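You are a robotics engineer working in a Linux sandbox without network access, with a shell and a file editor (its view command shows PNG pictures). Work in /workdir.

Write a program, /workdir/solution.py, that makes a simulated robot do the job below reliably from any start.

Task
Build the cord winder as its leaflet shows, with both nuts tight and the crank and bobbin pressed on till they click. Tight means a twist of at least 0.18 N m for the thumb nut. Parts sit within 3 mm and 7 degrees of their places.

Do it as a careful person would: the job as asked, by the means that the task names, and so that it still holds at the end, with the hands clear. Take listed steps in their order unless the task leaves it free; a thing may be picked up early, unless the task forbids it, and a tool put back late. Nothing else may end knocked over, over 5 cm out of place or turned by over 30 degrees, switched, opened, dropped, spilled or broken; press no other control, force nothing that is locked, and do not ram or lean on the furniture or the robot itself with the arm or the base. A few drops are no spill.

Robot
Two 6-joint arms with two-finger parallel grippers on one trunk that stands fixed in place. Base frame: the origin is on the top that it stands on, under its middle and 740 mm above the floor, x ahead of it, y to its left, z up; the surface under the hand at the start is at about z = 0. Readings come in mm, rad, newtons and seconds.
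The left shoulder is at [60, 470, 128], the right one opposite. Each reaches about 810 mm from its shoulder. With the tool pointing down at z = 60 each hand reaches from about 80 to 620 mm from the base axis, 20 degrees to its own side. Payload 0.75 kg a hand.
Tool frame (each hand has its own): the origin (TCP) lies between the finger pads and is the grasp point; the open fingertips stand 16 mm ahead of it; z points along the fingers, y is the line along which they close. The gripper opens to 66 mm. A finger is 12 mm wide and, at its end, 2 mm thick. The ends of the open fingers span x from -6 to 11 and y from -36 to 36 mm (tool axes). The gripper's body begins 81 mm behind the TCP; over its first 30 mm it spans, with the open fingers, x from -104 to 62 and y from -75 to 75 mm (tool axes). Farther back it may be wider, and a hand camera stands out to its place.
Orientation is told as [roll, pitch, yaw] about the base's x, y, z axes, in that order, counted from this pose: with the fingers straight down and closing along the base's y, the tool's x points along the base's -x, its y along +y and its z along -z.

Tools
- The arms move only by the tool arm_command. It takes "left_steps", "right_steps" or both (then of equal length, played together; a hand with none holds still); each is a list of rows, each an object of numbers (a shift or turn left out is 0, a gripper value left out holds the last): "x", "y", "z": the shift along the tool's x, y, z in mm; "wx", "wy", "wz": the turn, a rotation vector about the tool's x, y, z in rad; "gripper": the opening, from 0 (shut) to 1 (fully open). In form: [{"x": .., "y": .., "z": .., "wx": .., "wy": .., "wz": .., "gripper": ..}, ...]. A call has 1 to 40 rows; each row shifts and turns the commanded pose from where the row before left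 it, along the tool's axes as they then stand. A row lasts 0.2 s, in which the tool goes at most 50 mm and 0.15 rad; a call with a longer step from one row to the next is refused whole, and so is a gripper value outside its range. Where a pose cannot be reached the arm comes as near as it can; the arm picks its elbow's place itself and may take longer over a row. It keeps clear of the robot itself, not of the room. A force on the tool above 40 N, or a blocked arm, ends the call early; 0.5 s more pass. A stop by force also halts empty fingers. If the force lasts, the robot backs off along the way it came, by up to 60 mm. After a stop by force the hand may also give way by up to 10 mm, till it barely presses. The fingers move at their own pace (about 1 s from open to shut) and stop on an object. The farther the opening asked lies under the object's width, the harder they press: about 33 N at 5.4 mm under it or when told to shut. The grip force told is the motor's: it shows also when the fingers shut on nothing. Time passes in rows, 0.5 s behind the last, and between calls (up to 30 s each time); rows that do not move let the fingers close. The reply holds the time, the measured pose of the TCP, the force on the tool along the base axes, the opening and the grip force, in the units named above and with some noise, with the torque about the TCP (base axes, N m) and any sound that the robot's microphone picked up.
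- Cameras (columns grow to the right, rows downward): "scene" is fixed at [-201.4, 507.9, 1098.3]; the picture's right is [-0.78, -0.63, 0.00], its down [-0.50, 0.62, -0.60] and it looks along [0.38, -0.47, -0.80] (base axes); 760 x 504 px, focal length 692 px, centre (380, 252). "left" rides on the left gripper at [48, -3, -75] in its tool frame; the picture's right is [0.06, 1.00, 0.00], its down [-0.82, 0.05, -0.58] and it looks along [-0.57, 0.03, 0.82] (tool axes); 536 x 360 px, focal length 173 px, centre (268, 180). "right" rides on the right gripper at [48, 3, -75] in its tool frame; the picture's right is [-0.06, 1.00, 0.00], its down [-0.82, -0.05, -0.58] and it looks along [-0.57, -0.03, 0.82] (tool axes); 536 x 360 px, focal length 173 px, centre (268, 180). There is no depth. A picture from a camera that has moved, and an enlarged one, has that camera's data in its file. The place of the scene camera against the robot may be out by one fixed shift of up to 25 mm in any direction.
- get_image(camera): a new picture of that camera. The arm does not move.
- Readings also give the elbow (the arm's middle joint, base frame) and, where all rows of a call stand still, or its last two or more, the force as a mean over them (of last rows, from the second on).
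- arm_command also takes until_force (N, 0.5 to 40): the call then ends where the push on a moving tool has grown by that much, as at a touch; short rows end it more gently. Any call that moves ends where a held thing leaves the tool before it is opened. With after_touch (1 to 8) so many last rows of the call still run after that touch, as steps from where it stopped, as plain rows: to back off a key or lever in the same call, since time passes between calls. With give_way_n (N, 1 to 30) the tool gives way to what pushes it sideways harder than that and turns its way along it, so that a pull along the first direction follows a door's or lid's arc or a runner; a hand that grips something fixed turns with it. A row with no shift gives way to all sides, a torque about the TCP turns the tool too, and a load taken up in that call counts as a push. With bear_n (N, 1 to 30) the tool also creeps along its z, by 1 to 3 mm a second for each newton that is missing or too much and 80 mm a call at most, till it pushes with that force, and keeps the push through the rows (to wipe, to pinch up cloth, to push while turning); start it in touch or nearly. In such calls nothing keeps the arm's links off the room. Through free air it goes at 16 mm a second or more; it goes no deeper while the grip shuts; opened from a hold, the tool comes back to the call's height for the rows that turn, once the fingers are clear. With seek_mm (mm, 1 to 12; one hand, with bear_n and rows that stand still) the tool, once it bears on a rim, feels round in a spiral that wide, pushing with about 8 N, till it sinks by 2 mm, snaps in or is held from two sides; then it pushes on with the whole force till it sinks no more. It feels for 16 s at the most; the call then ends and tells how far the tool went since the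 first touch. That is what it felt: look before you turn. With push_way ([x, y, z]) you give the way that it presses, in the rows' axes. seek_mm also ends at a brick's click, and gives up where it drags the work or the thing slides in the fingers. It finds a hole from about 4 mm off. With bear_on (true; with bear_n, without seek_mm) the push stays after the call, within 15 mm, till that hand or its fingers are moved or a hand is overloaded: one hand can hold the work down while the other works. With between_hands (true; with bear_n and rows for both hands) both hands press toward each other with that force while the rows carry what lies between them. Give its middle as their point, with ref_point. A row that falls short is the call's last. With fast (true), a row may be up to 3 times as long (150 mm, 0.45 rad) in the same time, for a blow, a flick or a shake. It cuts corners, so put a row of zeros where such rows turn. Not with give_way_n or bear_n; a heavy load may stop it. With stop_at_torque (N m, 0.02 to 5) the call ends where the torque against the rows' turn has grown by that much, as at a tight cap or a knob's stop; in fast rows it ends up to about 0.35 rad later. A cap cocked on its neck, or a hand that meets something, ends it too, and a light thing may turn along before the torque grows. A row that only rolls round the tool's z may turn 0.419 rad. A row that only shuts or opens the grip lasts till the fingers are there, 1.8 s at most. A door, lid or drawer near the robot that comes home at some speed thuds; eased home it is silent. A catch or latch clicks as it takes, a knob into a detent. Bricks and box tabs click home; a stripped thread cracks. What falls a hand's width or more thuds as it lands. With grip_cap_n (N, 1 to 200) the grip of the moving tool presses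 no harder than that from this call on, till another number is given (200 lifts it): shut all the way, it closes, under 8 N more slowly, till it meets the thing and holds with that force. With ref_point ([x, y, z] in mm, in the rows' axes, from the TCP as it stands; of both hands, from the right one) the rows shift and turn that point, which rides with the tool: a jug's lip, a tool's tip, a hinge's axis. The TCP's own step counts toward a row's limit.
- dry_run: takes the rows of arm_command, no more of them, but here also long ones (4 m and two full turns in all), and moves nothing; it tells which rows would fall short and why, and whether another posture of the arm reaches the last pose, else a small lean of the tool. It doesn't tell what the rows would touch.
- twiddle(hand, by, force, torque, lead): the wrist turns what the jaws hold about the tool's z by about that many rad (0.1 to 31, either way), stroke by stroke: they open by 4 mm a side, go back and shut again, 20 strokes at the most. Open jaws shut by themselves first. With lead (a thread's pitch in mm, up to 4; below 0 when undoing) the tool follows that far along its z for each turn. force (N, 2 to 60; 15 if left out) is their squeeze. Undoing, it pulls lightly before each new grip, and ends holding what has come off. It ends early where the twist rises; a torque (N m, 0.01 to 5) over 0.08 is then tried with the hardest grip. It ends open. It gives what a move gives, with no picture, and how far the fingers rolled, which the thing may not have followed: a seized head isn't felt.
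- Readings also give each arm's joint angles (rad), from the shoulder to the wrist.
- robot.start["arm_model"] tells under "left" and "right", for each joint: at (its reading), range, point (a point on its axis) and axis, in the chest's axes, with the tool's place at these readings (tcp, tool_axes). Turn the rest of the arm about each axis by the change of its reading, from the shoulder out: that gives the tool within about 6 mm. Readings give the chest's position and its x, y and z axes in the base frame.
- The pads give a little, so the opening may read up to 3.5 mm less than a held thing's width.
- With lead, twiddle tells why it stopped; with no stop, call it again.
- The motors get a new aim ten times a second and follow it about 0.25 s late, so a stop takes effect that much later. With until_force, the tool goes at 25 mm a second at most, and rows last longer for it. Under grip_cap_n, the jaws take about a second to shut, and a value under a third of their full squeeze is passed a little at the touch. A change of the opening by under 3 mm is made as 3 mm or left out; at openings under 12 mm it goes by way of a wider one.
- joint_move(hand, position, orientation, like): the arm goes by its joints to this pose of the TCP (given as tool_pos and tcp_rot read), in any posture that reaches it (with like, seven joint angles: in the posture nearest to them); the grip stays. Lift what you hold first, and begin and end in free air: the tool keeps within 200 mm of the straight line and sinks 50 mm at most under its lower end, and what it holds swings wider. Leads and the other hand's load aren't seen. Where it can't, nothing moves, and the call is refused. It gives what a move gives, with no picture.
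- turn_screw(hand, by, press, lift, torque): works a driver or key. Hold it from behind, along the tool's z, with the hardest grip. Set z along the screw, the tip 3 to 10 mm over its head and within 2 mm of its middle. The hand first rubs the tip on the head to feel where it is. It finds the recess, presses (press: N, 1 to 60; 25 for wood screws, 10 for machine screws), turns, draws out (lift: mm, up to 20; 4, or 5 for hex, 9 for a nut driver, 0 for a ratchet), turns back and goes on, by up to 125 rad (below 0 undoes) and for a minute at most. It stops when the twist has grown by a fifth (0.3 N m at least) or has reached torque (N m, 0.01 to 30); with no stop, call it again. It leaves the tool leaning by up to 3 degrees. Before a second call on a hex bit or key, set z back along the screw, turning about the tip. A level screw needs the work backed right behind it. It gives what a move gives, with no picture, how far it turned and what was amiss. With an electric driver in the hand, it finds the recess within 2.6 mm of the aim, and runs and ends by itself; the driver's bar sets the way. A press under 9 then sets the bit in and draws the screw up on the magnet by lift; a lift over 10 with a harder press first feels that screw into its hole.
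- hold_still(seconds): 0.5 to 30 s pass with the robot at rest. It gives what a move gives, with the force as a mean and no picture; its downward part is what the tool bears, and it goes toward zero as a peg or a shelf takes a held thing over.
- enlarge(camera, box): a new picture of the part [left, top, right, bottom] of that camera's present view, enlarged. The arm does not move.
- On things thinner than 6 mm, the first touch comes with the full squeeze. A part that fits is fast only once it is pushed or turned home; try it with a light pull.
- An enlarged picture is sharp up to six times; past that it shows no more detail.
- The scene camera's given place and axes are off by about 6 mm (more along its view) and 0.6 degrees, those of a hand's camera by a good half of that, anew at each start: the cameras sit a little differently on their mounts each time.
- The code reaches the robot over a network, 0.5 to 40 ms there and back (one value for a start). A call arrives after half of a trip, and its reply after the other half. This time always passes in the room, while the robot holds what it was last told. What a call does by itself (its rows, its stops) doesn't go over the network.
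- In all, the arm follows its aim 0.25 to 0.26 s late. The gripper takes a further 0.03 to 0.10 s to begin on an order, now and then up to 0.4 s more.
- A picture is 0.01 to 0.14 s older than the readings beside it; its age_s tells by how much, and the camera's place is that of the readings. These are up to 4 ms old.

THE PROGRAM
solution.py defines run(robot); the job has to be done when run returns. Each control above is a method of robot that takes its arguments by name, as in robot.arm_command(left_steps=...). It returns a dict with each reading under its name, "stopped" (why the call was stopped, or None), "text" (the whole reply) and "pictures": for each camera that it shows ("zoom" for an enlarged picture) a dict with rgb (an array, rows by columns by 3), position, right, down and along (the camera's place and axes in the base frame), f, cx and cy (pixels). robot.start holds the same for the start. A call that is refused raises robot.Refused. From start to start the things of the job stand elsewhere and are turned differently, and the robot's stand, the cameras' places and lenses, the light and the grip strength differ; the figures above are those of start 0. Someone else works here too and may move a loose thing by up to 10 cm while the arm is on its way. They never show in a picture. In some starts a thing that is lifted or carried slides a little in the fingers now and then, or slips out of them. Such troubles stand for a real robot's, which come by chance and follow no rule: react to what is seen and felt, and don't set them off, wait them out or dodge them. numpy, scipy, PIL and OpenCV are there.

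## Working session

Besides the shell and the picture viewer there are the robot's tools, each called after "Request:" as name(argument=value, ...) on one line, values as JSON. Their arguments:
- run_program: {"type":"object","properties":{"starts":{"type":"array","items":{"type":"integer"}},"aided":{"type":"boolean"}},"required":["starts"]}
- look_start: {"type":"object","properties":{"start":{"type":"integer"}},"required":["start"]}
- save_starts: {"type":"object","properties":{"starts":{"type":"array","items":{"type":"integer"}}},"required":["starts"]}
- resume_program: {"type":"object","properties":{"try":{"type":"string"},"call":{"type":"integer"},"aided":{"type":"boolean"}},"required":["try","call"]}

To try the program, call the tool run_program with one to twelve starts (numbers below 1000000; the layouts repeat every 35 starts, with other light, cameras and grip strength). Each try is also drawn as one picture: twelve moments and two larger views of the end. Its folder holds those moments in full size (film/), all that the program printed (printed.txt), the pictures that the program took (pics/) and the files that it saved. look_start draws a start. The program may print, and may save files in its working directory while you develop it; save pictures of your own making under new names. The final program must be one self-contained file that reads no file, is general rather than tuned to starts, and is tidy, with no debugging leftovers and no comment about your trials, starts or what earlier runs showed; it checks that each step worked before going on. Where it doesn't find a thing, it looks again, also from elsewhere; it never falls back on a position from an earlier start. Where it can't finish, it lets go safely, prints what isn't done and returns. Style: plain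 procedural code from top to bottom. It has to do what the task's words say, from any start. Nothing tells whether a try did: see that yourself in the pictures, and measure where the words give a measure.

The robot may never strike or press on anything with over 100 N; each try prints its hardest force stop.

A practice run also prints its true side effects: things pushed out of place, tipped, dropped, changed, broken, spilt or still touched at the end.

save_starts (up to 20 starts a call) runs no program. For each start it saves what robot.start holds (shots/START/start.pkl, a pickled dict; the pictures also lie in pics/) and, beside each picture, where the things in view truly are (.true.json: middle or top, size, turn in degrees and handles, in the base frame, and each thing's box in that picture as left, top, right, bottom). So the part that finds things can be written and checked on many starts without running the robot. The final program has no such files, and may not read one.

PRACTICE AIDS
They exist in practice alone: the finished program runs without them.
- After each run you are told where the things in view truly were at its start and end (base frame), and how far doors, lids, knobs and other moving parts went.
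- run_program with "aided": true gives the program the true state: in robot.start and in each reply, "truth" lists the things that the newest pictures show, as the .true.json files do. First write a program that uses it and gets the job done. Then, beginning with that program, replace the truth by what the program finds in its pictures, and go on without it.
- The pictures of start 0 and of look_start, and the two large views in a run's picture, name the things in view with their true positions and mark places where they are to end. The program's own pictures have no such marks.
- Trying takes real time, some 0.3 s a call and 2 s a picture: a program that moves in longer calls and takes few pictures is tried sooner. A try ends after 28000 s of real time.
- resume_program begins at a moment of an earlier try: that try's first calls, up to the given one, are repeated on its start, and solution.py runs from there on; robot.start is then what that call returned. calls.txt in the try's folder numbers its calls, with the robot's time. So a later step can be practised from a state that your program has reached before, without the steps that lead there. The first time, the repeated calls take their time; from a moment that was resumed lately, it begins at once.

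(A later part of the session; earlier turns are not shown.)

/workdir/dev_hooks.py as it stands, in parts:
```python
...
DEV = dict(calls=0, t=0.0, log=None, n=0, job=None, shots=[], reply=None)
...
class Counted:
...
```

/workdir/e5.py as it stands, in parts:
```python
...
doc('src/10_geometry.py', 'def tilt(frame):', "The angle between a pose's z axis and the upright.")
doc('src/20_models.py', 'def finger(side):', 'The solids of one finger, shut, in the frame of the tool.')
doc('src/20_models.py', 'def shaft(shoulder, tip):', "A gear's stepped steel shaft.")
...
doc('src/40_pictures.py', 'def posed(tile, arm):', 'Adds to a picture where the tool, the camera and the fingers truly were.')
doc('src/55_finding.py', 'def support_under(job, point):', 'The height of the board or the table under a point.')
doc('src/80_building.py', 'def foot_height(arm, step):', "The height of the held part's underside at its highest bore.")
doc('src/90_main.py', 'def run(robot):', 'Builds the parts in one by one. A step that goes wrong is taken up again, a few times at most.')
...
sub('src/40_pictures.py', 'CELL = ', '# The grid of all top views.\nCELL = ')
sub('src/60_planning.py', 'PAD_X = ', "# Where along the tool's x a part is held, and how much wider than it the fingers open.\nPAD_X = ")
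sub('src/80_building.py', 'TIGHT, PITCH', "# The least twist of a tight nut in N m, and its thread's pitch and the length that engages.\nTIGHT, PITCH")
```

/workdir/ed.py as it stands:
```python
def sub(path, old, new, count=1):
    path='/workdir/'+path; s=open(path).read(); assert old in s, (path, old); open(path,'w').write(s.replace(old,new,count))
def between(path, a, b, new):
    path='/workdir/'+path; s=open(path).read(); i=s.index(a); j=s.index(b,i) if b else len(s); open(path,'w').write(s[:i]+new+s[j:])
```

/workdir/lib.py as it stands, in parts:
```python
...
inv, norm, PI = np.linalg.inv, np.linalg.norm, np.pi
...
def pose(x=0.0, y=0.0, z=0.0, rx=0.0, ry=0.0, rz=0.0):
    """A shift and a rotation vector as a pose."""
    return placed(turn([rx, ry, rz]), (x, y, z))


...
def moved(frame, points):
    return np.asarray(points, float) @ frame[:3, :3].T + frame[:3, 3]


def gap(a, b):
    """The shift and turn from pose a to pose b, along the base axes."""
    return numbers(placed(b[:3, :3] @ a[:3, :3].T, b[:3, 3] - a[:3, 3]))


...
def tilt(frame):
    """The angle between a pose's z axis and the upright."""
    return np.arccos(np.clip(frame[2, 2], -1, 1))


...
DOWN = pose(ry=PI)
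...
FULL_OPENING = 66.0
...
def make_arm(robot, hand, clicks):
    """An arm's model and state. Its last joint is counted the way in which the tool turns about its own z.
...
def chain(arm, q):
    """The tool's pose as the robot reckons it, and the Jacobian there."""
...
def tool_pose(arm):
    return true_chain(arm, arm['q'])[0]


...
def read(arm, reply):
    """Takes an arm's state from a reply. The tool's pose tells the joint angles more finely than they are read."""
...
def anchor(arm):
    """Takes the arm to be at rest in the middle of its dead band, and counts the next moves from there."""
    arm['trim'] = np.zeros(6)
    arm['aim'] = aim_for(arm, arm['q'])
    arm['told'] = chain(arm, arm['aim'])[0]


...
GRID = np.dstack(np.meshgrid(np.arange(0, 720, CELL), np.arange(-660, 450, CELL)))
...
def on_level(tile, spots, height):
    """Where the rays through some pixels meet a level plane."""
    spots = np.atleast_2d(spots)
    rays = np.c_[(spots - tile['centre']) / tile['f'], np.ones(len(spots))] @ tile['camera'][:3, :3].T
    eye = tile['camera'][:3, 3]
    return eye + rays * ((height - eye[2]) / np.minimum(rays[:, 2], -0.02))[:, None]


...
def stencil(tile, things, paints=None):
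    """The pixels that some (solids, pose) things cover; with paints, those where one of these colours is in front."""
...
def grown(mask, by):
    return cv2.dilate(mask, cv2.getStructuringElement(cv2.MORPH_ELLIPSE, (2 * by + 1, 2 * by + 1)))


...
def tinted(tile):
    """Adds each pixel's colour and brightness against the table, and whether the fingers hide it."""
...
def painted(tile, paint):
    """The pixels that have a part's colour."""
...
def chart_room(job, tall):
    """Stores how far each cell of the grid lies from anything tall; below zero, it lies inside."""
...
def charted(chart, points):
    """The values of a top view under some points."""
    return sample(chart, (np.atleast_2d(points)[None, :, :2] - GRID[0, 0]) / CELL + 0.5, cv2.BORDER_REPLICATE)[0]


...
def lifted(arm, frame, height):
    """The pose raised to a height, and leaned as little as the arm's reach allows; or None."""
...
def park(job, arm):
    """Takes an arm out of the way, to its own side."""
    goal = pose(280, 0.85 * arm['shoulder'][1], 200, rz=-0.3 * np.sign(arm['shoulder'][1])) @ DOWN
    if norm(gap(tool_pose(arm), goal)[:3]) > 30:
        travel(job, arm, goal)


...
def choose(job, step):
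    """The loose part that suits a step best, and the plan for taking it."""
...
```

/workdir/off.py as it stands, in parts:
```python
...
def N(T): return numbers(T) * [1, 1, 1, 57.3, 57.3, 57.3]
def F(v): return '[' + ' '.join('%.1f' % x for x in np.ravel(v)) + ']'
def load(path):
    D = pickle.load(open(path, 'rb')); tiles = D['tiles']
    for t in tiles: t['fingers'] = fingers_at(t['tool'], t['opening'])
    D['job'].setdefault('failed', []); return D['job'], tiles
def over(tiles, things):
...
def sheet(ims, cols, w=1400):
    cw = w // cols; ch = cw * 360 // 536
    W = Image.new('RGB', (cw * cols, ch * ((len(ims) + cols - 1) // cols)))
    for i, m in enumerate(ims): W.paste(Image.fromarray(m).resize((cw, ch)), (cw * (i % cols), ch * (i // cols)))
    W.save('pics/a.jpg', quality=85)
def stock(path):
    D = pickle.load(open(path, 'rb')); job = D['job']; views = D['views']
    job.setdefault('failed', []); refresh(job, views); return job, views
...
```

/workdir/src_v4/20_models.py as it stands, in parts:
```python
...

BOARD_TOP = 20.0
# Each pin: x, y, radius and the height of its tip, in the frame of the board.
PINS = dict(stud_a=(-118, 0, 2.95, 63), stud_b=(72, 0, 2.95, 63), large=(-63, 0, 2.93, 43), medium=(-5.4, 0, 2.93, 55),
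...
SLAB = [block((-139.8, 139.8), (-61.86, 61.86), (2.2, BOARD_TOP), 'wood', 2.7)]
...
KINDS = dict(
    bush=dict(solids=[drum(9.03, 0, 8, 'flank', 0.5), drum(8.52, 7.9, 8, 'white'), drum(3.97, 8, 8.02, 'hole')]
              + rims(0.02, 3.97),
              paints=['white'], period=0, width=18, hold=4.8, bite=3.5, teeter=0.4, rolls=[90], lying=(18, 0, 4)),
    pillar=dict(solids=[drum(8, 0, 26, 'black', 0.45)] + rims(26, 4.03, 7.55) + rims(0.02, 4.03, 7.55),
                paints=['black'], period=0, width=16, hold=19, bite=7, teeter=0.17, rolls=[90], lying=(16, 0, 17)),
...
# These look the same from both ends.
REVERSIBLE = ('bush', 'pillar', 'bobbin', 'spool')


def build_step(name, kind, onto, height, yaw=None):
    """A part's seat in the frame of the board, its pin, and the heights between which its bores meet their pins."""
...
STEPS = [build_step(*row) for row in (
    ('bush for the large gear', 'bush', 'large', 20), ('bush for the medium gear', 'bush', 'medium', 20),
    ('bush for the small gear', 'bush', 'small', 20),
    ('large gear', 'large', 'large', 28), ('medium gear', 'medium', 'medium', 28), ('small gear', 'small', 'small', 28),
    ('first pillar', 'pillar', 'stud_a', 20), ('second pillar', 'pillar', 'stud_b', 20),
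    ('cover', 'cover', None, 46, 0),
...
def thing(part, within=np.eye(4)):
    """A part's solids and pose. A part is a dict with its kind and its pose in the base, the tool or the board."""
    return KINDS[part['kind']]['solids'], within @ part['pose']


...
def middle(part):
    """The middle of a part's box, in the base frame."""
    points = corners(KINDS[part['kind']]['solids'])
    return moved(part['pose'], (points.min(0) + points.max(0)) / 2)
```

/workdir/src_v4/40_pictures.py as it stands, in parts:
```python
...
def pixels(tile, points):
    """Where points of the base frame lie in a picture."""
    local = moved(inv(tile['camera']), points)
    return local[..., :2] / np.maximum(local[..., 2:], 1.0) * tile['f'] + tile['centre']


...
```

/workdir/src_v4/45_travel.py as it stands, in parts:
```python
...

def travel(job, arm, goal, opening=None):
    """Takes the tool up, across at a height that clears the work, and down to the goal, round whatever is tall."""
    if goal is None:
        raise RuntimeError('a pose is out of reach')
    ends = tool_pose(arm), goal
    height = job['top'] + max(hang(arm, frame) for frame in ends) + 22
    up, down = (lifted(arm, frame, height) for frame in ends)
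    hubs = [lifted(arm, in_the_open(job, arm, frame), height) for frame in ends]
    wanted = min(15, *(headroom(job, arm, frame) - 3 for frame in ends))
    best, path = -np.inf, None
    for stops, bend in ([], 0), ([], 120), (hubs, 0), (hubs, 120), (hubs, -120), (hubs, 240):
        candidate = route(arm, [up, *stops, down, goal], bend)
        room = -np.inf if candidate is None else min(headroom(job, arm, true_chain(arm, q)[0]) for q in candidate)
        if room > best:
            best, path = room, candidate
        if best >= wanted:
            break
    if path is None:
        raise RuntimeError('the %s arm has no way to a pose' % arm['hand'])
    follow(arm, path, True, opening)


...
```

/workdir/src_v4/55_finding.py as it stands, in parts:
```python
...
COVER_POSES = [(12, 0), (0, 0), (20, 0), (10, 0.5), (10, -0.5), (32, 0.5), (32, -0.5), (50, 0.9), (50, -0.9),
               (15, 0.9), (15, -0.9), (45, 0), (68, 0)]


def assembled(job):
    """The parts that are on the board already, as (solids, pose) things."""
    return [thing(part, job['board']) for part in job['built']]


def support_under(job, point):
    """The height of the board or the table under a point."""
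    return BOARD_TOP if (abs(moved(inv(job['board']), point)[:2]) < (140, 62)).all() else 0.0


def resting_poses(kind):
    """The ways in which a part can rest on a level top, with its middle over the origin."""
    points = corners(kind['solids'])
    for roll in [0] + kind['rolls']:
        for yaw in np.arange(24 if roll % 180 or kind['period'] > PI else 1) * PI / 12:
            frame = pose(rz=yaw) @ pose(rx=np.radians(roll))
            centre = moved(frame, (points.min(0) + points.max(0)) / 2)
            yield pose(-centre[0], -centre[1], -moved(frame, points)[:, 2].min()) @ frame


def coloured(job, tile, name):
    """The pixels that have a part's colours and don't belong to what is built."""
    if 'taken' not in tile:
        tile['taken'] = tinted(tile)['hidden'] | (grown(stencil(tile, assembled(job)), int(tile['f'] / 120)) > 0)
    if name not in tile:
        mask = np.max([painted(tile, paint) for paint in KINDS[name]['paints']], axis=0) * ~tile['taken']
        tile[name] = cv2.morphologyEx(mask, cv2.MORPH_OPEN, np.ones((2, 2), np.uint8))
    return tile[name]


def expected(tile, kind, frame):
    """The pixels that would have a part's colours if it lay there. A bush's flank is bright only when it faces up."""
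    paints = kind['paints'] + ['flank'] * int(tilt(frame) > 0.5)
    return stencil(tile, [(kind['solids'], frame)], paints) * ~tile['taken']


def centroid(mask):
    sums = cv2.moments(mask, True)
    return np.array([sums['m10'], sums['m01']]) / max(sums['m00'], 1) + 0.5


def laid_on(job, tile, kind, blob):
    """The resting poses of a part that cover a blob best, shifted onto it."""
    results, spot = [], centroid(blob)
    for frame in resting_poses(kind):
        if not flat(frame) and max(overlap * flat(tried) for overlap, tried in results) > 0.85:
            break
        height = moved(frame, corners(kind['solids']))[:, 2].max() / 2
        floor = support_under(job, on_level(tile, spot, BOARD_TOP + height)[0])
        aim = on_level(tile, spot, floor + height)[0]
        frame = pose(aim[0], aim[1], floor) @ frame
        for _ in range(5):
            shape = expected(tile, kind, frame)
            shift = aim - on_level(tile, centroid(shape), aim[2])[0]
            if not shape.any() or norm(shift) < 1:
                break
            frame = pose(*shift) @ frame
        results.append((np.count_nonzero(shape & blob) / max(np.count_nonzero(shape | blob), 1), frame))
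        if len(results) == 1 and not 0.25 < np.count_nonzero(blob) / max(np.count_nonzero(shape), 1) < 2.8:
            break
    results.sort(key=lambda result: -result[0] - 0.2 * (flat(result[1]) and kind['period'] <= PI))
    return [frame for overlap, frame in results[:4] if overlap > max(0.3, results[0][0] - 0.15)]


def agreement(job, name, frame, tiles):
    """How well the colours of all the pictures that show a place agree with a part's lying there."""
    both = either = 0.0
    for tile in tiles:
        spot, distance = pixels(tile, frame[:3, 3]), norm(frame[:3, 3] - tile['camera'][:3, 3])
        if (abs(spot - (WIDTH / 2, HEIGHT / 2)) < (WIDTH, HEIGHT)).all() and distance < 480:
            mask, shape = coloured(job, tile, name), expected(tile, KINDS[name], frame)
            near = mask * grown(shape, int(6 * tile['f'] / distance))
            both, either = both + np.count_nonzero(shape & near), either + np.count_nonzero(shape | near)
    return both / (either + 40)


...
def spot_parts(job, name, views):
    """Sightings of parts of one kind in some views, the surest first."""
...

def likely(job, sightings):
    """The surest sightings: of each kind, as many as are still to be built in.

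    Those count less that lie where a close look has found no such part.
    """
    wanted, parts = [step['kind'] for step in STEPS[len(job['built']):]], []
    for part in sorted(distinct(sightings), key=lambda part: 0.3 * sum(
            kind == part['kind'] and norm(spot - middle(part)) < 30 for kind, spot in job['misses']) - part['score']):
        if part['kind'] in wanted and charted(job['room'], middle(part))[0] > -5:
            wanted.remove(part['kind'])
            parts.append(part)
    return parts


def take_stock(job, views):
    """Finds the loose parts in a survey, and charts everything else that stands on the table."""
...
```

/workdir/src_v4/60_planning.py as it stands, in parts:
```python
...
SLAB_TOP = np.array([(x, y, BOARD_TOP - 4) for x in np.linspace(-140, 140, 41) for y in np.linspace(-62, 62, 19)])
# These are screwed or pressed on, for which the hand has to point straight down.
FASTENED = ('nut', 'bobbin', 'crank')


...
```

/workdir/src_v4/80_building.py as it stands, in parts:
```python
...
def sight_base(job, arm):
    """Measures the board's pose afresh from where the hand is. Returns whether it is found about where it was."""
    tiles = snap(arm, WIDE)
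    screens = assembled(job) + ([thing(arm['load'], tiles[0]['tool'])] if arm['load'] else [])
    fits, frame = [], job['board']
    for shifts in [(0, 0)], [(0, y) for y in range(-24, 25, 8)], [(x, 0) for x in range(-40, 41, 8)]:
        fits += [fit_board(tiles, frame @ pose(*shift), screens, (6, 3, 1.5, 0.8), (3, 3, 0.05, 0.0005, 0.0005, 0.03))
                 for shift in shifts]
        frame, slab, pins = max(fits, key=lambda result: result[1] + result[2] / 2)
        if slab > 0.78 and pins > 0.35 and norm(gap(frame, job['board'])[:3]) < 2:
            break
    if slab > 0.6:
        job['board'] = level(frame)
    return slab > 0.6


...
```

```bash
cd /workdir && python3 - <<'E'
from ed import *
sub('src/45_travel.py','''def travel(job, arm, goal, opening=None):
    """Takes the tool up, across at a height that clears the work, and down to the goal, round whatever is tall."""
    if goal is None:
        raise RuntimeError('a pose is out of reach')
''','''def bend_elbow(arm):
    """Draws in an arm that is stretched out, because from there rows might bend its elbow the wrong way."""
    q = arm['q'] + (0.9 - arm['q'][2]) * np.array([0, -0.57, 1, 0, -0.43, 0])
    frame = chain(arm, q)[0]
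    angles = Rotation.from_matrix((frame @ inv(DOWN))[:3, :3]).as_euler('xyz')
    read(arm, arm['robot'].joint_move(hand=arm['hand'], position=frame[:3, 3].tolist(), orientation=angles.tolist(),
                                      like=np.insert(q * arm['signs'], 2, 0).tolist()))
    anchor(arm)


def travel(job, arm, goal, opening=None):
    """Takes the tool up, across at a height that clears the work, and down to the goal, round whatever is tall."""
    if goal is None:
        raise RuntimeError('a pose is out of reach')
    if arm['q'][2] < 0.45:
        bend_elbow(arm)
''')
sub('src/80_building.py','''        frame, slab, pins = max(fits, key=lambda result: result[1] + result[2] / 2)
''','''        # Long edges fit anywhere along their length, so the board counts as shifted only where that fits plainly better.
        frame, slab, pins = max(fits, key=lambda result: result[1] + max(result[2], 0.25)
                                - 0.002 * norm(gap(result[0], job['board'])[:3]))
''')
E
./build.sh; awk 'length>120' lib.py
python3 - <<'E'
from off import *
class R: pass
import glob
for p in sorted(glob.glob('shots/*/start.pkl'),key=lambda s:int(s.split('/')[1])):
    r=R(); r.start=pickle.load(open(p,'rb'))
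    for h in 'left','right':
        arm=make_arm(r,h,[])
        if arm['q'][2]<0.65:
            q = arm['q'] + (0.9 - arm['q'][2]) * np.array([0, -0.57, 1, 0, -0.43, 0])
            print(p,h,F(tool_pose(arm)[:3,3]),arm['q'],'->',F(chain(arm,q)[0][:3,3]), arm['range'][2])
print(len(glob.glob('shots/*/start.pkl')))
E
for f in runs/0{33,34,35,36,47}_start*/printed.txt; do echo $f $(grep -v "in place\|tight at" $f | cut -c1-70 | head -12 | tr '\n' '|'); done | cut -c1-420
```

```text
        # Long edges fit anywhere along their length, so the board counts as shifted only where that fits plainly better.
shots/0/start.pkl left [287.9 8.6 214.6] [ 1.11  0.66  0.62  0.    1.88 -1.11] -> [276.2 32.3 213.6] [0.03 3.11]
shots/2/start.pkl left [288.5 8.3 214.6] [ 1.11  0.66  0.61 -0.    1.88 -1.11] -> [276.5 32.6 213.7] [0.03 3.11]
shots/5/start.pkl left [288.4 9.8 213.8] [ 1.11  0.65  0.64  0.    1.87 -1.1 ] -> [277.3 32.1 212.7] [0.03 3.11]
shots/13/start.pkl left [288.6 -1.2 214.0] [ 1.12  0.74  0.47  0.    1.95 -1.11] -> [272.7 31.6 215.0] [0.03 3.11]
shots/14/start.pkl left [288.5 -4.1 217.7] [ 1.12  0.76  0.43  0.    1.96 -1.12] -> [271.7 30.9 219.2] [0.03 3.11]
shots/22/start.pkl left [351.2 25.1 213.4] [ 0.99  0.86  0.24 -0.    2.05 -0.99] -> [325.7 64.0 220.5] [0.03 3.11]
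21
runs/033_start0/printed.txt cover: the cover catches on its way down|cord spool: the right arm was stopped in row 8 (right hand): the held |The cord winder is built.|
runs/033_start1/printed.txt second thumb nut: the second thumb nut does not sit in its place|second thumb nut: no second thumb nut is found where a hand can get at|The cord winder is built.|
runs/033_start5/printed.txt second thumb nut: no second thumb nut is found where a hand can get at|second thumb nut: no second thumb nut is found where a hand can get at|second thumb nut: no second thumb nut is found where a hand can get at|second thumb nut: no second thumb nut is found where a hand can get at|second thumb nut: no second thumb nut is found where a hand can get at|second thumb nut: no second thumb nut
runs/033_start6/printed.txt bush for the medium gear: the bush is not between the fingers|crank: the crank does not go onto its pin|The cord winder is built.|
runs/033_start7/printed.txt The cord winder is built.|
runs/033_start8/printed.txt first thumb nut: the fingers have lost the nut|first thumb nut: the fingers have lost the nut|first thumb nut: the fingers have lost the nut|first thumb nut: the fingers have lost the nut|first thumb nut: the left arm was stopped in row 1 (left hand): the he|first thumb nut: the fingers have lost the nut|Not done: first thumb nut, second thumb nut, bobbin, crank, cord guide|
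runs/034_start10/printed.txt bush for the large gear: the bush is not between the fingers|second thumb nut: the right arm was stopped in row 11 (right hand): th|second thumb nut: the right arm was stopped in row 15 (right hand): th|second thumb nut: no second thumb nut is found where a hand can get at|second thumb nut: no second thumb nut is found where a hand can get at|second thumb nut: no second thumb nut is found
runs/034_start11/printed.txt second thumb nut: the right arm was stopped in row 18 (right hand): th|second thumb nut: no second thumb nut is found where a hand can get at|second thumb nut: no second thumb nut is found where a hand can get at|second thumb nut: no second thumb nut is found where a hand can get at|second thumb nut: the second thumb nut is not where it was seen|
runs/034_start12/printed.txt large gear: the left arm has no way to a pose|large gear: the left arm has no way to a pose|large gear: the left arm has no way to a pose|large gear: the left arm has no way to a pose|large gear: the left arm has no way to a pose|large gear: the left arm has no way to a pose|Not done: large gear, medium gear, small gear, first pillar, second pi|
runs/034_start13/printed.txt The cord winder is built.|
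runs/034_start8/printed.txt The cord winder is built.|
runs/034_start9/printed.txt The cord winder is built.|
runs/035_start10/printed.txt cover: the right arm was stopped in row 6 (right hand): the held thing|crank: the crank is not between the fingers|crank: the crank is not between the fingers|The cord winder is built.|
runs/035_start11/printed.txt crank: the left arm was stopped in row 5 (left hand): the held thing l|The cord winder is built.|
runs/035_start12/printed.txt second pillar: the pillar is not between the fingers|The cord winder is built.|
runs/035_start14/printed.txt cover: the cover catches on its way down|The cord winder is built.|
runs/035_start15/printed.txt first thumb nut: the right arm was stopped in row 8 (right hand): the |first thumb nut: the nut is not between the fingers|first thumb nut: the nut is not between the fingers|first thumb nut: the nut is not between the fingers|first thumb nut: the nut is not between the fingers|first thumb nut: the nut is not between the fingers|Not done: first thumb nut, second thumb nut, bobbin, crank, 
runs/035_start16/printed.txt crank: the crank is not between the fingers|The cord winder is built.|
runs/036_start17/printed.txt bush for the large gear: the bush is not between the fingers|bush for the large gear: dropped|large gear: dropped|medium gear: dropped|small gear: dropped|first pillar: dropped|second pillar: the second pillar is not where it was seen|second pillar: the second pillar is not where it was seen|second pillar: the second pillar is not where it was seen|cover: dropped|first thumb nut: dropped|
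runs/036_start18/printed.txt bush for the large gear: dropped|large gear: dropped|medium gear: the medium gear is not where it was seen|medium gear: dropped|small gear: dropped|first pillar: dropped|second pillar: the right arm was stopped in row 6 (right hand): the fo|second pillar: the right arm was stopped in row 11 (right hand): the f|second pillar: the right arm was stopped in row 11 (right hand): the f|second p
runs/036_start19/printed.txt bush for the large gear: dropped|large gear: dropped|medium gear: dropped|small gear: dropped|first pillar: dropped|cover: dropped|first thumb nut: dropped|bobbin: the fingers have missed the bobbin|bobbin: dropped|bobbin: the bobbin does not click|bobbin: the bobbin does not click|bobbin: the bobbin does not click|
runs/036_start2/printed.txt bush for the large gear: dropped|large gear: dropped|medium gear: dropped|small gear: dropped|small gear: the small does not sit in the fingers as it should|first pillar: dropped|cover: dropped|cover: the cover catches on its way down|first thumb nut: dropped|bobbin: dropped|bobbin: the bobbin does not click|bobbin: the bobbin does not click|
runs/036_start3/printed.txt bush for the large gear: dropped|large gear: dropped|medium gear: dropped|small gear: dropped|small gear: the fingers have missed the small|small gear: the fingers have missed the small|small gear: the fingers have missed the small|small gear: the fingers have missed the small|small gear: the fingers have missed the small|Not done: small gear, first pillar, second pillar, cover, first thum
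runs/036_start4/printed.txt bush for the large gear: dropped|large gear: dropped|medium gear: dropped|small gear: dropped|first pillar: dropped|second pillar: the second pillar is not where it was seen|cover: dropped|first thumb nut: dropped|bobbin: dropped|crank: dropped|cord guide: dropped|cord spool: dropped|
runs/047_start20/printed.txt bush for the large gear: the bush is not between the fingers|bobbin: the bobbin does not click|bobbin: no bobbin is found where a hand can get at it|bobbin: no bobbin is found where a hand can get at it|bobbin: no bobbin is found where a hand can get at it|bobbin: no bobbin is found where a hand can get at it|bobbin: no bobbin is found where a hand can get at it|
runs/047_start21/printed.txt crank: the left arm was stopped in row 9 (left hand): the held thing l|The cord winder is built.|
runs/047_start22/printed.txt bush for the large gear: the left arm was stopped in row 26 (left hand|bush for the large gear: the left hand does not make out the base|bush for the large gear: the left hand does not make out the base|bush for the large gear: the left hand does not make out the base|large gear: the large gear is not where it was seen|large gear: the large gear is not where it was seen|large gear: the la
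runs/047_start23/printed.txt first thumb nut: the right arm was stopped in row 6 (right hand): the |first thumb nut: the left arm was stopped in row 33 (left hand): the h|The cord winder is built.|
runs/047_start24/printed.txt cord guide: the cord guide does not sit in its place|The cord winder is built.|
```

```bash
cd /workdir && cp lib.py lib_old.py && python3 - <<'E'
from ed import *
sub('src/80_building.py','''        # Long edges fit anywhere along their length, so the board counts as shifted only where that fits plainly better.
''','''        # Long edges fit anywhere along their length, so a shift counts only where it fits plainly better.
''')
sub('src/20_models.py','BOARD_TOP = 20.0\n','BOARD_TOP, COVER_TOP = 20.0, 52.0\n')
between('src/55_finding.py','def support_under','def resting_poses','''def support_under(job, point):
    """The height of the built-in cover, the board or the table under a point."""
    x, y, z = moved(inv(job['board']), point)
    if z > COVER_TOP - 4 and any(part['kind'] == 'cover' and abs(x - part['pose'][0, 3]) < 109 and abs(y) < 20
                                 for part in job['built']):
        return COVER_TOP
    return BOARD_TOP if abs(x) < 140 and abs(y) < 62 else 0.0


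''')
between('src/55_finding.py','def coloured','def centroid','''def telling(job, tile, paint):
    """The pixels where a paint tells of a loose part, because neither the fingers nor the work could be taken for it."""
    if ('telling', paint) not in tile:
        work = assembled(job)
        if paint in LOOKALIKES:
            work = [([piece for piece in solids if piece['paint'] in LOOKALIKES[paint]], frame)
                    for solids, frame in work + [(SLAB, job['board'])]]
        tile['telling', paint] = ~tinted(tile)['hidden'] & (grown(stencil(tile, work), int(tile['f'] / 120)) == 0)
    return tile['telling', paint]


def coloured(job, tile, name):
    """The pixels that have a loose part's colours."""
    if name not in tile:
        mask = np.max([painted(tile, paint) * telling(job, tile, paint) for paint in KINDS[name]['paints']], axis=0)
        tile[name] = cv2.morphologyEx(mask, cv2.MORPH_OPEN, np.ones((2, 2), np.uint8))
    return tile[name]


def expected(job, tile, kind, frame):
    """The pixels that would have a part's colours if it lay there. A bush's flank is bright only when it faces up."""
    flank = ['flank'] * int(tilt(frame) > 0.5)
    return np.max([stencil(tile, [(kind['solids'], frame)], [paint] + flank) * telling(job, tile, paint)
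                   for paint in kind['paints']], axis=0)


''')
sub('src/55_finding.py','''               (15, 0.9), (15, -0.9), (45, 0), (68, 0)]
''','''               (15, 0.9), (15, -0.9), (45, 0), (68, 0)]
# For the paints of the parts that may fall onto the cover: the paints of the work that can be taken for them.
LOOKALIKES = dict(brass=['brass', 'yellow'], pale=['wood', 'pale', 'brass'], red=[], pink=['red'], blue=[],
                  green=['teal'])
''')
sub('src/55_finding.py','expected(tile, kind, frame)\n','expected(job, tile, kind, frame)\n')
sub('src/55_finding.py','expected(tile, KINDS[name], frame)','expected(job, tile, KINDS[name], frame)')
sub('src/55_finding.py','''        floor = support_under(job, on_level(tile, spot, BOARD_TOP + height)[0])
''','''        floor = max(top * (support_under(job, on_level(tile, spot, top + height)[0]) == top)
                    for top in (BOARD_TOP, COVER_TOP))
''')
E
./build.sh; awk 'length>120' lib.py; grep -n "'taken'" lib.py; ls runs/0{33,34,35,36,47}_start*/stock_*.pkl | wc -l; nproc
cat > t60.py <<'E'
import sys, pickle, time, glob, importlib, numpy as np
from multiprocessing import Pool
import cv2; cv2.setNumThreads(1)
def one(a):
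    path, mod = a
    m = importlib.import_module(mod)
    D = pickle.load(open(path, 'rb')); job = D['job']; views = D['views']; job.setdefault('failed', []); job['misses'] = []
    t = time.process_time()
    try: m.take_stock(job, views)
    except Exception as e: return repr(e)
    return '%s %d %.0fs ' % (mod, len(job['built']), time.process_time() - t) + ' '.join('%s[%.0f %.0f %.0f]%.2f%s' % (p['kind'], *m.middle(p), p['score'], '*' * int(m.tilt(p['pose']) > .5)) for p in sorted(job['loose'], key=lambda p: p['kind']) if p['kind'] in ('nut', 'bobbin', 'crank', 'guide', 'spool'))
if __name__ == '__main__':
    paths = sys.argv[1:]
    with Pool(4) as P:
        r = P.map(one, [(p, m) for p in paths for m in ('lib_old', 'lib')], 1)
    for i, p in enumerate(paths): print(p[5:], '\n  ', r[2 * i], '\n  ', r[2 * i + 1])
E
python3 - <<'E'
import glob,pickle
for p in sorted(glob.glob('/workdir/runs/0[34]*_start*/stock_*.pkl')):
    n=int(p.split('_')[-1][:-4])
    if n>700: print(p[14:],end=' ')
E
```

```text
    """The pixels where a paint tells of a loose part, because neither the fingers nor the work could be taken for it."""
67
2
033_start0/stock_1305.pkl 033_start1/stock_942.pkl 033_start1/stock_992.pkl 033_start5/stock_893.pkl 033_start5/stock_943.pkl 034_start10/stock_1054.pkl 034_start11/stock_1010.pkl 034_start11/stock_1062.pkl 035_start10/stock_1281.pkl 035_start11/stock_1245.pkl 035_start15/stock_768.pkl 035_start16/stock_1199.pkl 037_start15/stock_770.pkl 038_start3/stock_794.pkl 038_start3/stock_878.pkl 038_start3/stock_983.pkl 039_start15/stock_1031.pkl 042_start53/stock_951.pkl 043_start1/stock_723.pkl 043_start16/stock_743.pkl 043_start2/stock_733.pkl 043_start4/stock_701.pkl 043_start7/stock_748.pkl 044_start1/stock_808.pkl 044_start16/stock_781.pkl 044_start2/stock_703.pkl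 044_start4/stock_838.pkl 044_start7/stock_714.pkl 046_start7/stock_1458.pkl 047_start20/stock_1238.pkl 047_start21/stock_1157.pkl 047_start22/stock_768.pkl 
```

```bash
cd /workdir && python3 - <<'E'
from ed import *
sub('src/55_finding.py','because neither the fingers nor the work could be taken for it.','as neither the fingers nor the work can be taken for it.')
E
./build.sh; sed -i 's/Pool(4)/Pool(2)/' t60.py; time python3 t60.py runs/047_start20/stock_1238.pkl runs/047_start21/stock_1157.pkl runs/033_start0/stock_1305.pkl runs/033_start1/stock_942.pkl runs/034_start10/stock_1054.pkl runs/034_start11/stock_1010.pkl runs/035_start10/stock_1281.pkl runs/035_start11/stock_1245.pkl runs/035_start15/stock_768.pkl runs/035_start16/stock_1199.pkl runs/039_start15/stock_1031.pkl $(ls runs/047_start2[0134]/stock_1??.pkl)
```

```text
047_start20/stock_1238.pkl 
   lib_old 11 32s crank[366 253 10]1.69* guide[272 -289 26]1.56 spool[45 -190 25]1.43 
   lib 11 20s bobbin[268 -97 67]1.72 crank[366 253 10]1.69* guide[272 -289 26]1.56 spool[45 -190 25]1.43
047_start21/stock_1157.pkl 
   lib_old 12 23s crank[389 11 15]1.55 guide[244 54 27]1.42 spool[102 -122 24]1.65 
   lib 12 13s crank[389 11 15]1.51 guide[244 54 27]1.42 spool[102 -122 24]1.65
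033_start0/stock_1305.pkl 
   lib_old 14 6s spool[151 -321 21]1.59* 
   lib 14 5s spool[151 -321 21]1.59*
033_start1/stock_942.pkl 
   lib_old 10 27s bobbin[279 -259 15]1.42 crank[377 196 10]1.62* guide[293 121 27]1.55 spool[148 -133 25]1.67 
   lib 10 23s bobbin[279 -259 15]1.42 crank[377 196 10]1.62* guide[293 121 27]1.55 nut[266 37 58]1.25 spool[148 -133 25]1.67
034_start10/stock_1054.pkl 
   lib_old 10 21s bobbin[382 -375 17]1.68 crank[118 105 10]1.61* guide[322 228 27]1.52 spool[533 -384 24]1.69 
   lib 10 16s bobbin[382 -375 17]1.68 crank[118 105 10]1.61* guide[322 228 27]1.52 spool[533 -384 24]1.69
034_start11/stock_1010.pkl 
   lib_old 10 22s bobbin[425 -360 16]1.69 crank[329 74 7]1.55* guide[449 89 27]1.59 nut[446 -203 13]1.02* spool[249 -513 25]1.57 
   lib 10 13s bobbin[425 -360 16]1.69 crank[329 74 7]1.54* guide[449 89 27]1.59 nut[446 -203 13]1.02* spool[249 -513 25]1.57
035_start10/stock_1281.pkl 
   lib_old 12 18s crank[466 -45 11]1.43* guide[322 227 27]1.47 spool[533 -383 25]1.68 
   lib 12 12s crank[466 -45 11]1.43* guide[322 227 27]1.47 spool[533 -383 25]1.68
035_start11/stock_1245.pkl 
   lib_old 12 18s crank[318 71 15]1.58 guide[447 89 26]1.59 spool[248 -512 24]1.66 
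   lib 12 11s crank[318 71 15]1.57 guide[447 89 26]1.59 spool[248 -512 24]1.66
035_start15/stock_768.pkl 
   lib_old 9 15s bobbin[488 -322 15]1.69 crank[192 131 10]1.63* guide[241 79 27]1.53 nut[331 -394 6]1.68* nut[246 -461 6]1.62 spool[416 -501 25]1.73 
   lib 9 11s bobbin[488 -322 15]1.69 crank[192 131 10]1.63* guide[241 79 27]1.53 nut[331 -394 6]1.68* nut[246 -461 6]1.62 spool[416 -501 25]1.73
035_start16/stock_1199.pkl 
   lib_old 12 20s crank[160 40 8]1.61* guide[348 212 27]1.54 spool[242 -313 25]1.63 
   lib 12 13s crank[160 40 8]1.61* guide[348 212 27]1.54 spool[242 -313 25]1.64
039_start15/stock_1031.pkl 
   lib_old 10 22s bobbin[487 -322 17]1.72 crank[190 132 8]1.68* guide[241 80 27]1.56 nut[330 -394 6]1.66* spool[416 -501 24]1.65 
   lib 10 16s bobbin[487 -322 17]1.72 crank[190 132 8]1.68* guide[241 80 27]1.56 nut[330 -394 6]1.66* spool[416 -501 24]1.65
047_start20/stock_137.pkl 
   lib_old 0 38s bobbin[209 -276 17]1.73 crank[366 253 9]1.62* guide[271 -289 27]1.53 nut[421 -288 6]1.67 nut[127 -83 6]1.61 spool[45 -190 24]1.69 
   lib 0 34s bobbin[209 -276 17]1.73 crank[366 253 9]1.62* guide[271 -289 27]1.53 nut[421 -288 6]1.67 nut[127 -83 6]1.61 spool[45 -190 24]1.69
047_start21/stock_143.pkl 
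   lib_old 0 33s bobbin[377 -513 17]1.70 crank[394 51 9]1.61* guide[246 53 26]1.47 nut[463 -310 6]1.66 nut[168 -152 6]1.63 spool[102 -122 24]1.72 
   lib 0 30s bobbin[377 -513 17]1.70 crank[394 51 9]1.61* guide[246 53 26]1.47 nut[463 -310 6]1.66 nut[168 -152 6]1.63 spool[102 -122 24]1.72
047_start23/stock_131.pkl 
   lib_old 0 34s bobbin[338 -341 16]1.59 crank[325 145 9]1.62* guide[364 -178 27]1.49 nut[565 -254 6]1.62 nut[198 -343 6]1.57 spool[416 -234 25]1.68 
   lib 0 31s bobbin[338 -341 16]1.59 crank[325 145 9]1.62* guide[364 -178 27]1.49 nut[565 -254 6]1.62 nut[198 -343 6]1.57 spool[416 -234 25]1.68
047_start24/stock_143.pkl 
   lib_old 0 55s bobbin[393 -464 15]1.68 crank[423 -8 8]1.67* guide[307 186 27]1.45 nut[460 -459 6]1.66 nut[412 -312 6]1.64 spool[283 -384 24]1.48 
   lib 0 52s bobbin[393 -464 15]1.68 crank[423 -8 8]1.67* guide[307 186 27]1.45 nut[460 -459 6]1.66 nut[412 -312 6]1.64 spool[283 -384 24]1.48
real	5m46.689s
user	11m26.306s
sys	0m1.839s
```

```bash
cd /workdir && python3 - <<'E'
from ed import *
sub('src/55_finding.py','''def likely(job, sightings):
''','''def fastened(job, part):
    """Whether a part stands where it may be screwed or pressed on, so that it must not be picked up."""
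    spot = moved(inv(job['board']), part['pose'][:3, 3])[:2]
    return part['kind'] in FASTENED and tilt(part['pose']) < 0.15 and any(
        step['kind'] == part['kind'] and norm(spot - step['seat'][:2, 3]) < 5 for step in STEPS)


def likely(job, sightings):
''')
sub('src/55_finding.py','''        if part['kind'] in wanted and charted(job['room'], middle(part))[0] > -5:
''','''        if part['kind'] in wanted and charted(job['room'], middle(part))[0] > -5 and not fastened(job, part):
''')
sub('src/60_planning.py','''# These are screwed or pressed on, for which the hand has to point straight down.
FASTENED = ('nut', 'bobbin', 'crank')
''','')
sub('src/20_models.py','''REVERSIBLE = ('bush', 'pillar', 'bobbin', 'spool')
''','''REVERSIBLE = ('bush', 'pillar', 'bobbin', 'spool')
# These are screwed or pressed on, for which the hand has to point straight down.
FASTENED = ('nut', 'bobbin', 'crank')
''')
E
./build.sh; awk 'length>120' lib.py
cat > t61.py <<'E'
from off import *
import lib
job,views=stock('runs/033_start1/stock_942.pkl'); job['misses']=[]
take_stock(job,views); print([(p['kind'],F(middle(p))) for p in job['loose']])
job,views=stock('runs/047_start20/stock_1238.pkl'); job['misses']=[]
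take_stock(job,views)
part,(arm,tool,direct)=choose(job,STEPS[11]); print(F(middle(part)),arm['hand'],F(N(tool)),direct)
E
python3 t61.py
cat > e60.py <<'E'

def run(robot):
    robot = Counted(robot); clicks = []
    job = dict(arms={hand: make_arm(robot, hand, clicks) for hand in ('left', 'right')}, top=66.0, built=[], surveys=0, misses=[], failed=[], upturned=False)
    DEV['job'] = job
    chart_room(job, np.zeros(GRID.shape[:2], bool))
    arm = job['arms']['left']
    print('q', arm['q'], F(tool_pose(arm)[:3, 3]))
    if arm['q'][2] < 0.45:
        bend_elbow(arm); print(arm['reply']['text'][:900]); print('q', arm['q'], F(tool_pose(arm)[:3, 3]))
    park(job, arm); print('q', arm['q'], F(tool_pose(arm)[:3, 3]), arm['reply']['text'][-200:])
    goal = lifted(arm, pose(310, 210, rz=-PI / 2) @ DOWN, 200)
    travel(job, arm, goal, FULL_OPENING); print('miss', F(gap(tool_pose(arm), goal)[:3]))
E
./build.sh e60.py
```

```text
[('spool', '[147.9 -132.9 24.6]'), ('crank', '[377.0 195.9 10.3]'), ('guide', '[292.7 121.3 27.2]'), ('bobbin', '[279.1 -258.9 15.0]'), ('nut', '[265.5 37.0 57.9]')]
[267.8 -96.9 67.0] right [269.4 -95.5 88.5 -69.5 166.1 0.0] True
```

Request:
run_program(starts=[22,14])

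```text
start 22: the program ran to its end; ended at 12 s after 3 calls; force stops 0; side effects: none; picture: runs/049_start22/film.png
truly, at the start (base frame, mm): winder base middle [268.0, -70.0, 33.0], turned -90.0 degrees; white bush middle [444.0, -284.0, 4.0], turned -85.0 degrees; white bush middle [183.0, -300.0, 4.0], turned -76.0 degrees; white bush middle [115.0, -52.0, 4.0], turned 148.0 degrees; large gear middle [123.0, 64.0, 27.0], turned -170.0 degrees; medium gear middle [101.0, -112.0, 9.0], turned 112.0 degrees; small gear middle [290.0, 198.0, 28.0], turned 91.0 degrees; black pillar middle [323.0, -250.0, 13.0], turned -27.0 degrees; black pillar middle [363.0, -242.0, 13.0], turned 18.0 degrees; gear cover middle [401.0, -73.0, 15.0], turned -86.0 degrees; cord spool middle [106.0, -186.0, 25.0], turned 28.0 degrees; cord guide middle [220.0, 226.0, 28.0], turned -157.0 degrees; thumb nut middle [314.0, -312.0, 7.0], turned 16.0 degrees; thumb nut middle [192.0, -385.0, 7.0], turned 146.0 degrees; crank middle [373.0, 125.0, 10.0], turned 107.0 degrees; empty bobbin middle [399.0, -426.0, 15.0], turned 28.0 degrees
truly, at the end (base frame, mm): winder base middle [268.0, -70.0, 33.0], turned -90.0 degrees; white bush middle [444.0, -284.0, 4.0], turned -85.0 degrees; white bush middle [183.0, -300.0, 4.0], turned -76.0 degrees; white bush middle [115.0, -52.0, 4.0], turned 148.0 degrees; large gear middle [123.0, 64.0, 27.0], turned -170.0 degrees; medium gear middle [101.0, -112.0, 9.0], turned 112.0 degrees; small gear middle [290.0, 198.0, 28.0], turned 91.0 degrees; black pillar middle [323.0, -250.0, 13.0], turned -27.0 degrees; black pillar middle [363.0, -242.0, 13.0], turned 18.0 degrees; gear cover middle [401.0, -73.0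, 15.0], turned -86.0 degrees; cord spool middle [106.0, -186.0, 25.0], turned 28.0 degrees; cord guide middle [220.0, 226.0, 28.0], turned -157.0 degrees; thumb nut middle [314.0, -312.0, 7.0], turned 16.0 degrees; thumb nut middle [192.0, -385.0, 7.0], turned 146.0 degrees; crank middle [373.0, 125.0, 10.0], turned 107.0 degrees; empty bobbin middle [399.0, -426.0, 15.0], turned 28.0 degrees
q [ 0.99  0.86  0.24 -0.    2.05 -0.99] [351.2 25.1 213.4]
t: 1.6
left_tool_pos: [326.9, 62.2, 203.8]
left_tcp_rot: [0.044, 0.028, -0.002]
left_contact_force: [9.6, -13.8, 4.2]
left_moment: [0.13, 0.18, -0.03]
left_opening: 66.0
left_grip_force: 0.1
left_joint angles: [0.991, 0.522, 0.0, 0.901, 0.002, 1.772, 0.988]
left_elbow: [169.8, 302.1, 358.0]
right_tool_pos: [356.4, -408.9, 287.7]
right_tcp_rot: [-0.002, 0.013, 0.0]
right_contact_force: [2.3, 0.4, 1.8]
right_moment: [-0.02, 0.18, 0.03]
right_opening: 66.0
right_grip_force: 0.2
right_joint angles: [0.202, -0.164, 0.0, 1.555, 0.0, 1.763, 0.202]
right_elbow: [70.1, -467.9, 434.1]
chest position: [0.1, -0.1, 128.0]
chest axes: [[1.0, 0.0, 0.0], [0.0, 1.0, 0.0], [0.0, 0.0, 1.0]]
q [ 0.99  0.52  0.9  -0.    1.77 -0.99] [326.9 62.2 203.8]
q [ 0.3  -0.43  2.08  0.    1.48  0.  ] [279.8 401.9 201.5] 2]
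right_elbow: [69.1, -468.2, 434.0]
left joints allow a turn about the tool's z of: [2.967, -2.967]
chest position: [0.1, -0.1, 128.0]
chest axes: [[1.0, 0.0, 0.0], [0.0, 1.0, 0.0], [0.0, 0.0, 1.0]]
miss [0.9 -0.7 -2.1]

start 14: the program ran to its end; ended at 12 s after 3 calls; force stops 0; side effects: none; picture: runs/049_start14/film.png
truly, at the start (base frame, mm): winder base middle [241.0, -136.0, 33.0], turned 35.0 degrees; white bush middle [490.0, -266.0, 4.0], turned 135.0 degrees; white bush middle [235.0, -339.0, 4.0], turned -62.0 degrees; white bush middle [161.0, -322.0, 4.0], turned -72.0 degrees; large gear middle [197.0, 188.0, 27.0], turned -154.0 degrees; medium gear middle [522.0, 207.0, 9.0], turned 123.0 degrees; small gear middle [412.0, 38.0, 28.0], turned -138.0 degrees; black pillar middle [533.0, -436.0, 13.0], turned 107.0 degrees; black pillar middle [380.0, -375.0, 13.0], turned -19.0 degrees; gear cover middle [440.0, -114.0, 15.0], turned -92.0 degrees; cord spool middle [286.0, -442.0, 25.0], turned 59.0 degrees; cord guide middle [490.0, 144.0, 28.0], turned -20.0 degrees; thumb nut middle [434.0, -304.0, 7.0], turned -70.0 degrees; thumb nut middle [55.0, -214.0, 7.0], turned 39.0 degrees; crank middle [307.0, 98.0, 10.0], turned -114.0 degrees; empty bobbin middle [312.0, -352.0, 15.0], turned -61.0 degrees
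truly, at the end (base frame, mm): winder base middle [241.0, -136.0, 33.0], turned 35.0 degrees; white bush middle [490.0, -266.0, 4.0], turned 135.0 degrees; white bush middle [235.0, -339.0, 4.0], turned -62.0 degrees; white bush middle [161.0, -322.0, 4.0], turned -72.0 degrees; large gear middle [197.0, 188.0, 27.0], turned -154.0 degrees; medium gear middle [522.0, 207.0, 9.0], turned 123.0 degrees; small gear middle [412.0, 38.0, 28.0], turned -138.0 degrees; black pillar middle [533.0, -436.0, 13.0], turned 107.0 degrees; black pillar middle [380.0, -375.0, 13.0], turned -19.0 degrees; gear cover middle [440.0, -114.0, 15.0], turned -92.0 degrees; cord spool middle [286.0, -442.0, 25.0], turned 59.0 degrees; cord guide middle [490.0, 144.0, 28.0], turned -20.0 degrees; thumb nut middle [434.0, -304.0, 7.0], turned -70.0 degrees; thumb nut middle [55.0, -214.0, 7.0], turned 39.0 degrees; crank middle [307.0, 98.0, 10.0], turned -114.0 degrees; empty bobbin middle [312.0, -352.0, 15.0], turned -61.0 degrees
q [ 1.12  0.76  0.43  0.    1.96 -1.12] [288.5 -4.1 217.7]
t: 1.3
left_tool_pos: [273.0, 28.6, 203.3]
left_tcp_rot: [0.038, 0.019, -0.004]
left_contact_force: [8.5, -16.4, 6.0]
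left_moment: [0.17, 0.13, 0.01]
left_opening: 66.0
left_grip_force: 0.0
left_joint angles: [1.121, 0.525, 0.0, 0.895, 0.0, 1.765, 1.117]
left_elbow: [148.1, 288.0, 358.1]
right_tool_pos: [275.2, -315.5, 337.5]
right_tcp_rot: [-0.009, 0.008, 0.002]
right_contact_force: [2.1, 1.3, 2.3]
right_moment: [-0.02, 0.2, 0.01]
right_opening: 66.0
right_grip_force: 0.0
right_joint angles: [0.623, -0.243, 0.0, 1.461, -0.002, 1.936, 0.62]
right_elbow: [48.0, -478.1, 433.9]
chest position: [0.2, 0.2, 128.0]
chest axes: [[1.0, 0.0, 0.0], [0.0, 1.0, 0.0], [0.0, 0.0, 1.0]]
q [ 1.12  0.53  0.89  0.    1.77 -1.12] [273.0 28.6 203.3]
q [ 0.3  -0.43  2.08  0.01  1.48  0.  ] [279.5 402.2 200.6] 21]
right_elbow: [48.0, -479.2, 433.9]
left joints allow a turn about the tool's z of: [2.967, -2.967]
chest position: [0.2, 0.2, 128.0]
chest axes: [[1.0, 0.0, 0.0], [0.0, 1.0, 0.0], [0.0, 0.0, 1.0]]
miss [2.4 -1.2 -3.1]
```

```bash
cd /workdir && cat > t61.py <<'E'
from off import *
job,views=stock('runs/033_start1/stock_942.pkl'); job['misses']=[]
p=spot_parts(job,'nut',views)
for q in p: print(F(N(inv(job['board'])@q['pose'])), q['score'], tilt(q['pose']))
print([(b['kind'],F(b['pose'][:3,3])) for b in job['built'][-4:]])
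tiles=[t for v in views for t in v]
c=middle(p[0]); ts=sorted([t for t in tiles if (abs(pixels(t,c)-(268,180))<(240,160)).all()],key=lambda t:norm(t['camera'][:3,3]-c))[:4]
sheet(over(ts,[thing(p[0])]),2,1100)
E
python3 t61.py; cat runs/033_start1/printed.txt | tail -12 | cut -c1-150
```

```text
[-99.9 0.5 51.4 0.4 0.1 82.2] 1.2475231824798296 0.006966407608818498
[80.1 -0.9 51.6 0.0 0.0 88.8] 1.1781471447947782 0.0004876247870518893
[108.4 265.8 -0.3 -0.3 0.2 74.4] 1.1553622429263086 0.006002217224017797
[-44.0 271.7 13.0 42.3 -100.2 -100.3] 0.9526262651781283 1.569956797455674
[-95.0 281.7 0.1 -0.0 0.2 82.6] 0.9364981201943605 0.003034932204396374
[-283.6 105.7 12.7 50.4 82.7 89.9] 0.8865320653354319 1.4675344501941268
[('pillar', '[-118.0 0.0 20.0]'), ('pillar', '[72.0 0.0 20.0]'), ('cover', '[-23.0 0.0 46.0]'), ('nut', '[-118.0 0.0 52.0]')]
second thumb nut: the second thumb nut does not sit in its place
second thumb nut: no second thumb nut is found where a hand can get at it
The cord winder is built.
```

View /workdir/pics/a.jpg

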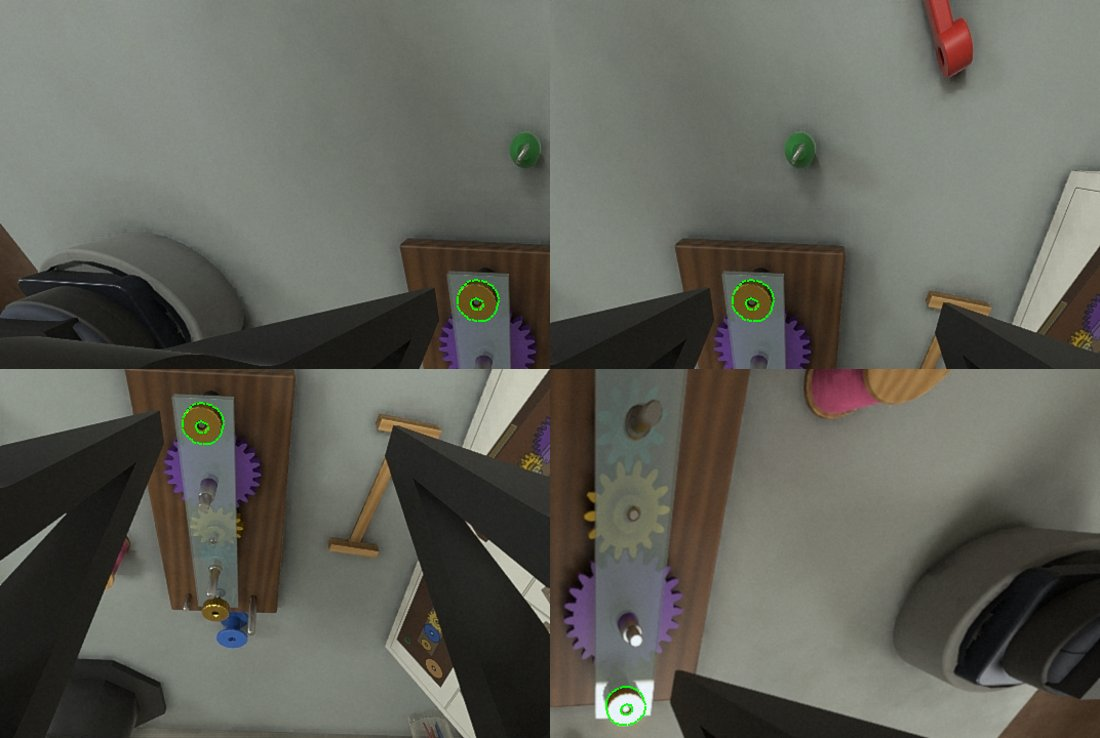

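```bash
cd /workdir && python3 - <<'E'
from ed import *
sub('src/55_finding.py',"norm(spot - step['seat'][:2, 3]) < 5 for","norm(spot - step['seat'][:2, 3]) < 15 for")
E
./build.sh; awk 'length>120' solution.py; python3 -m pyflakes solution.py 2>&1 | head; wc solution.py; tail -5 solution.py; cp solution.py clean_a.py
```

```text
python3.13: No module named pyflakes
  2170  14270 107092 solution.py
    for arm in job['arms'].values():
        with suppress(Exception):
            retire(job, arm)
    left = [step['name'] for step in STEPS[len(job['built']):]]
    print('Not done: ' + ', '.join(left) if left else 'The cord winder is built.')
```

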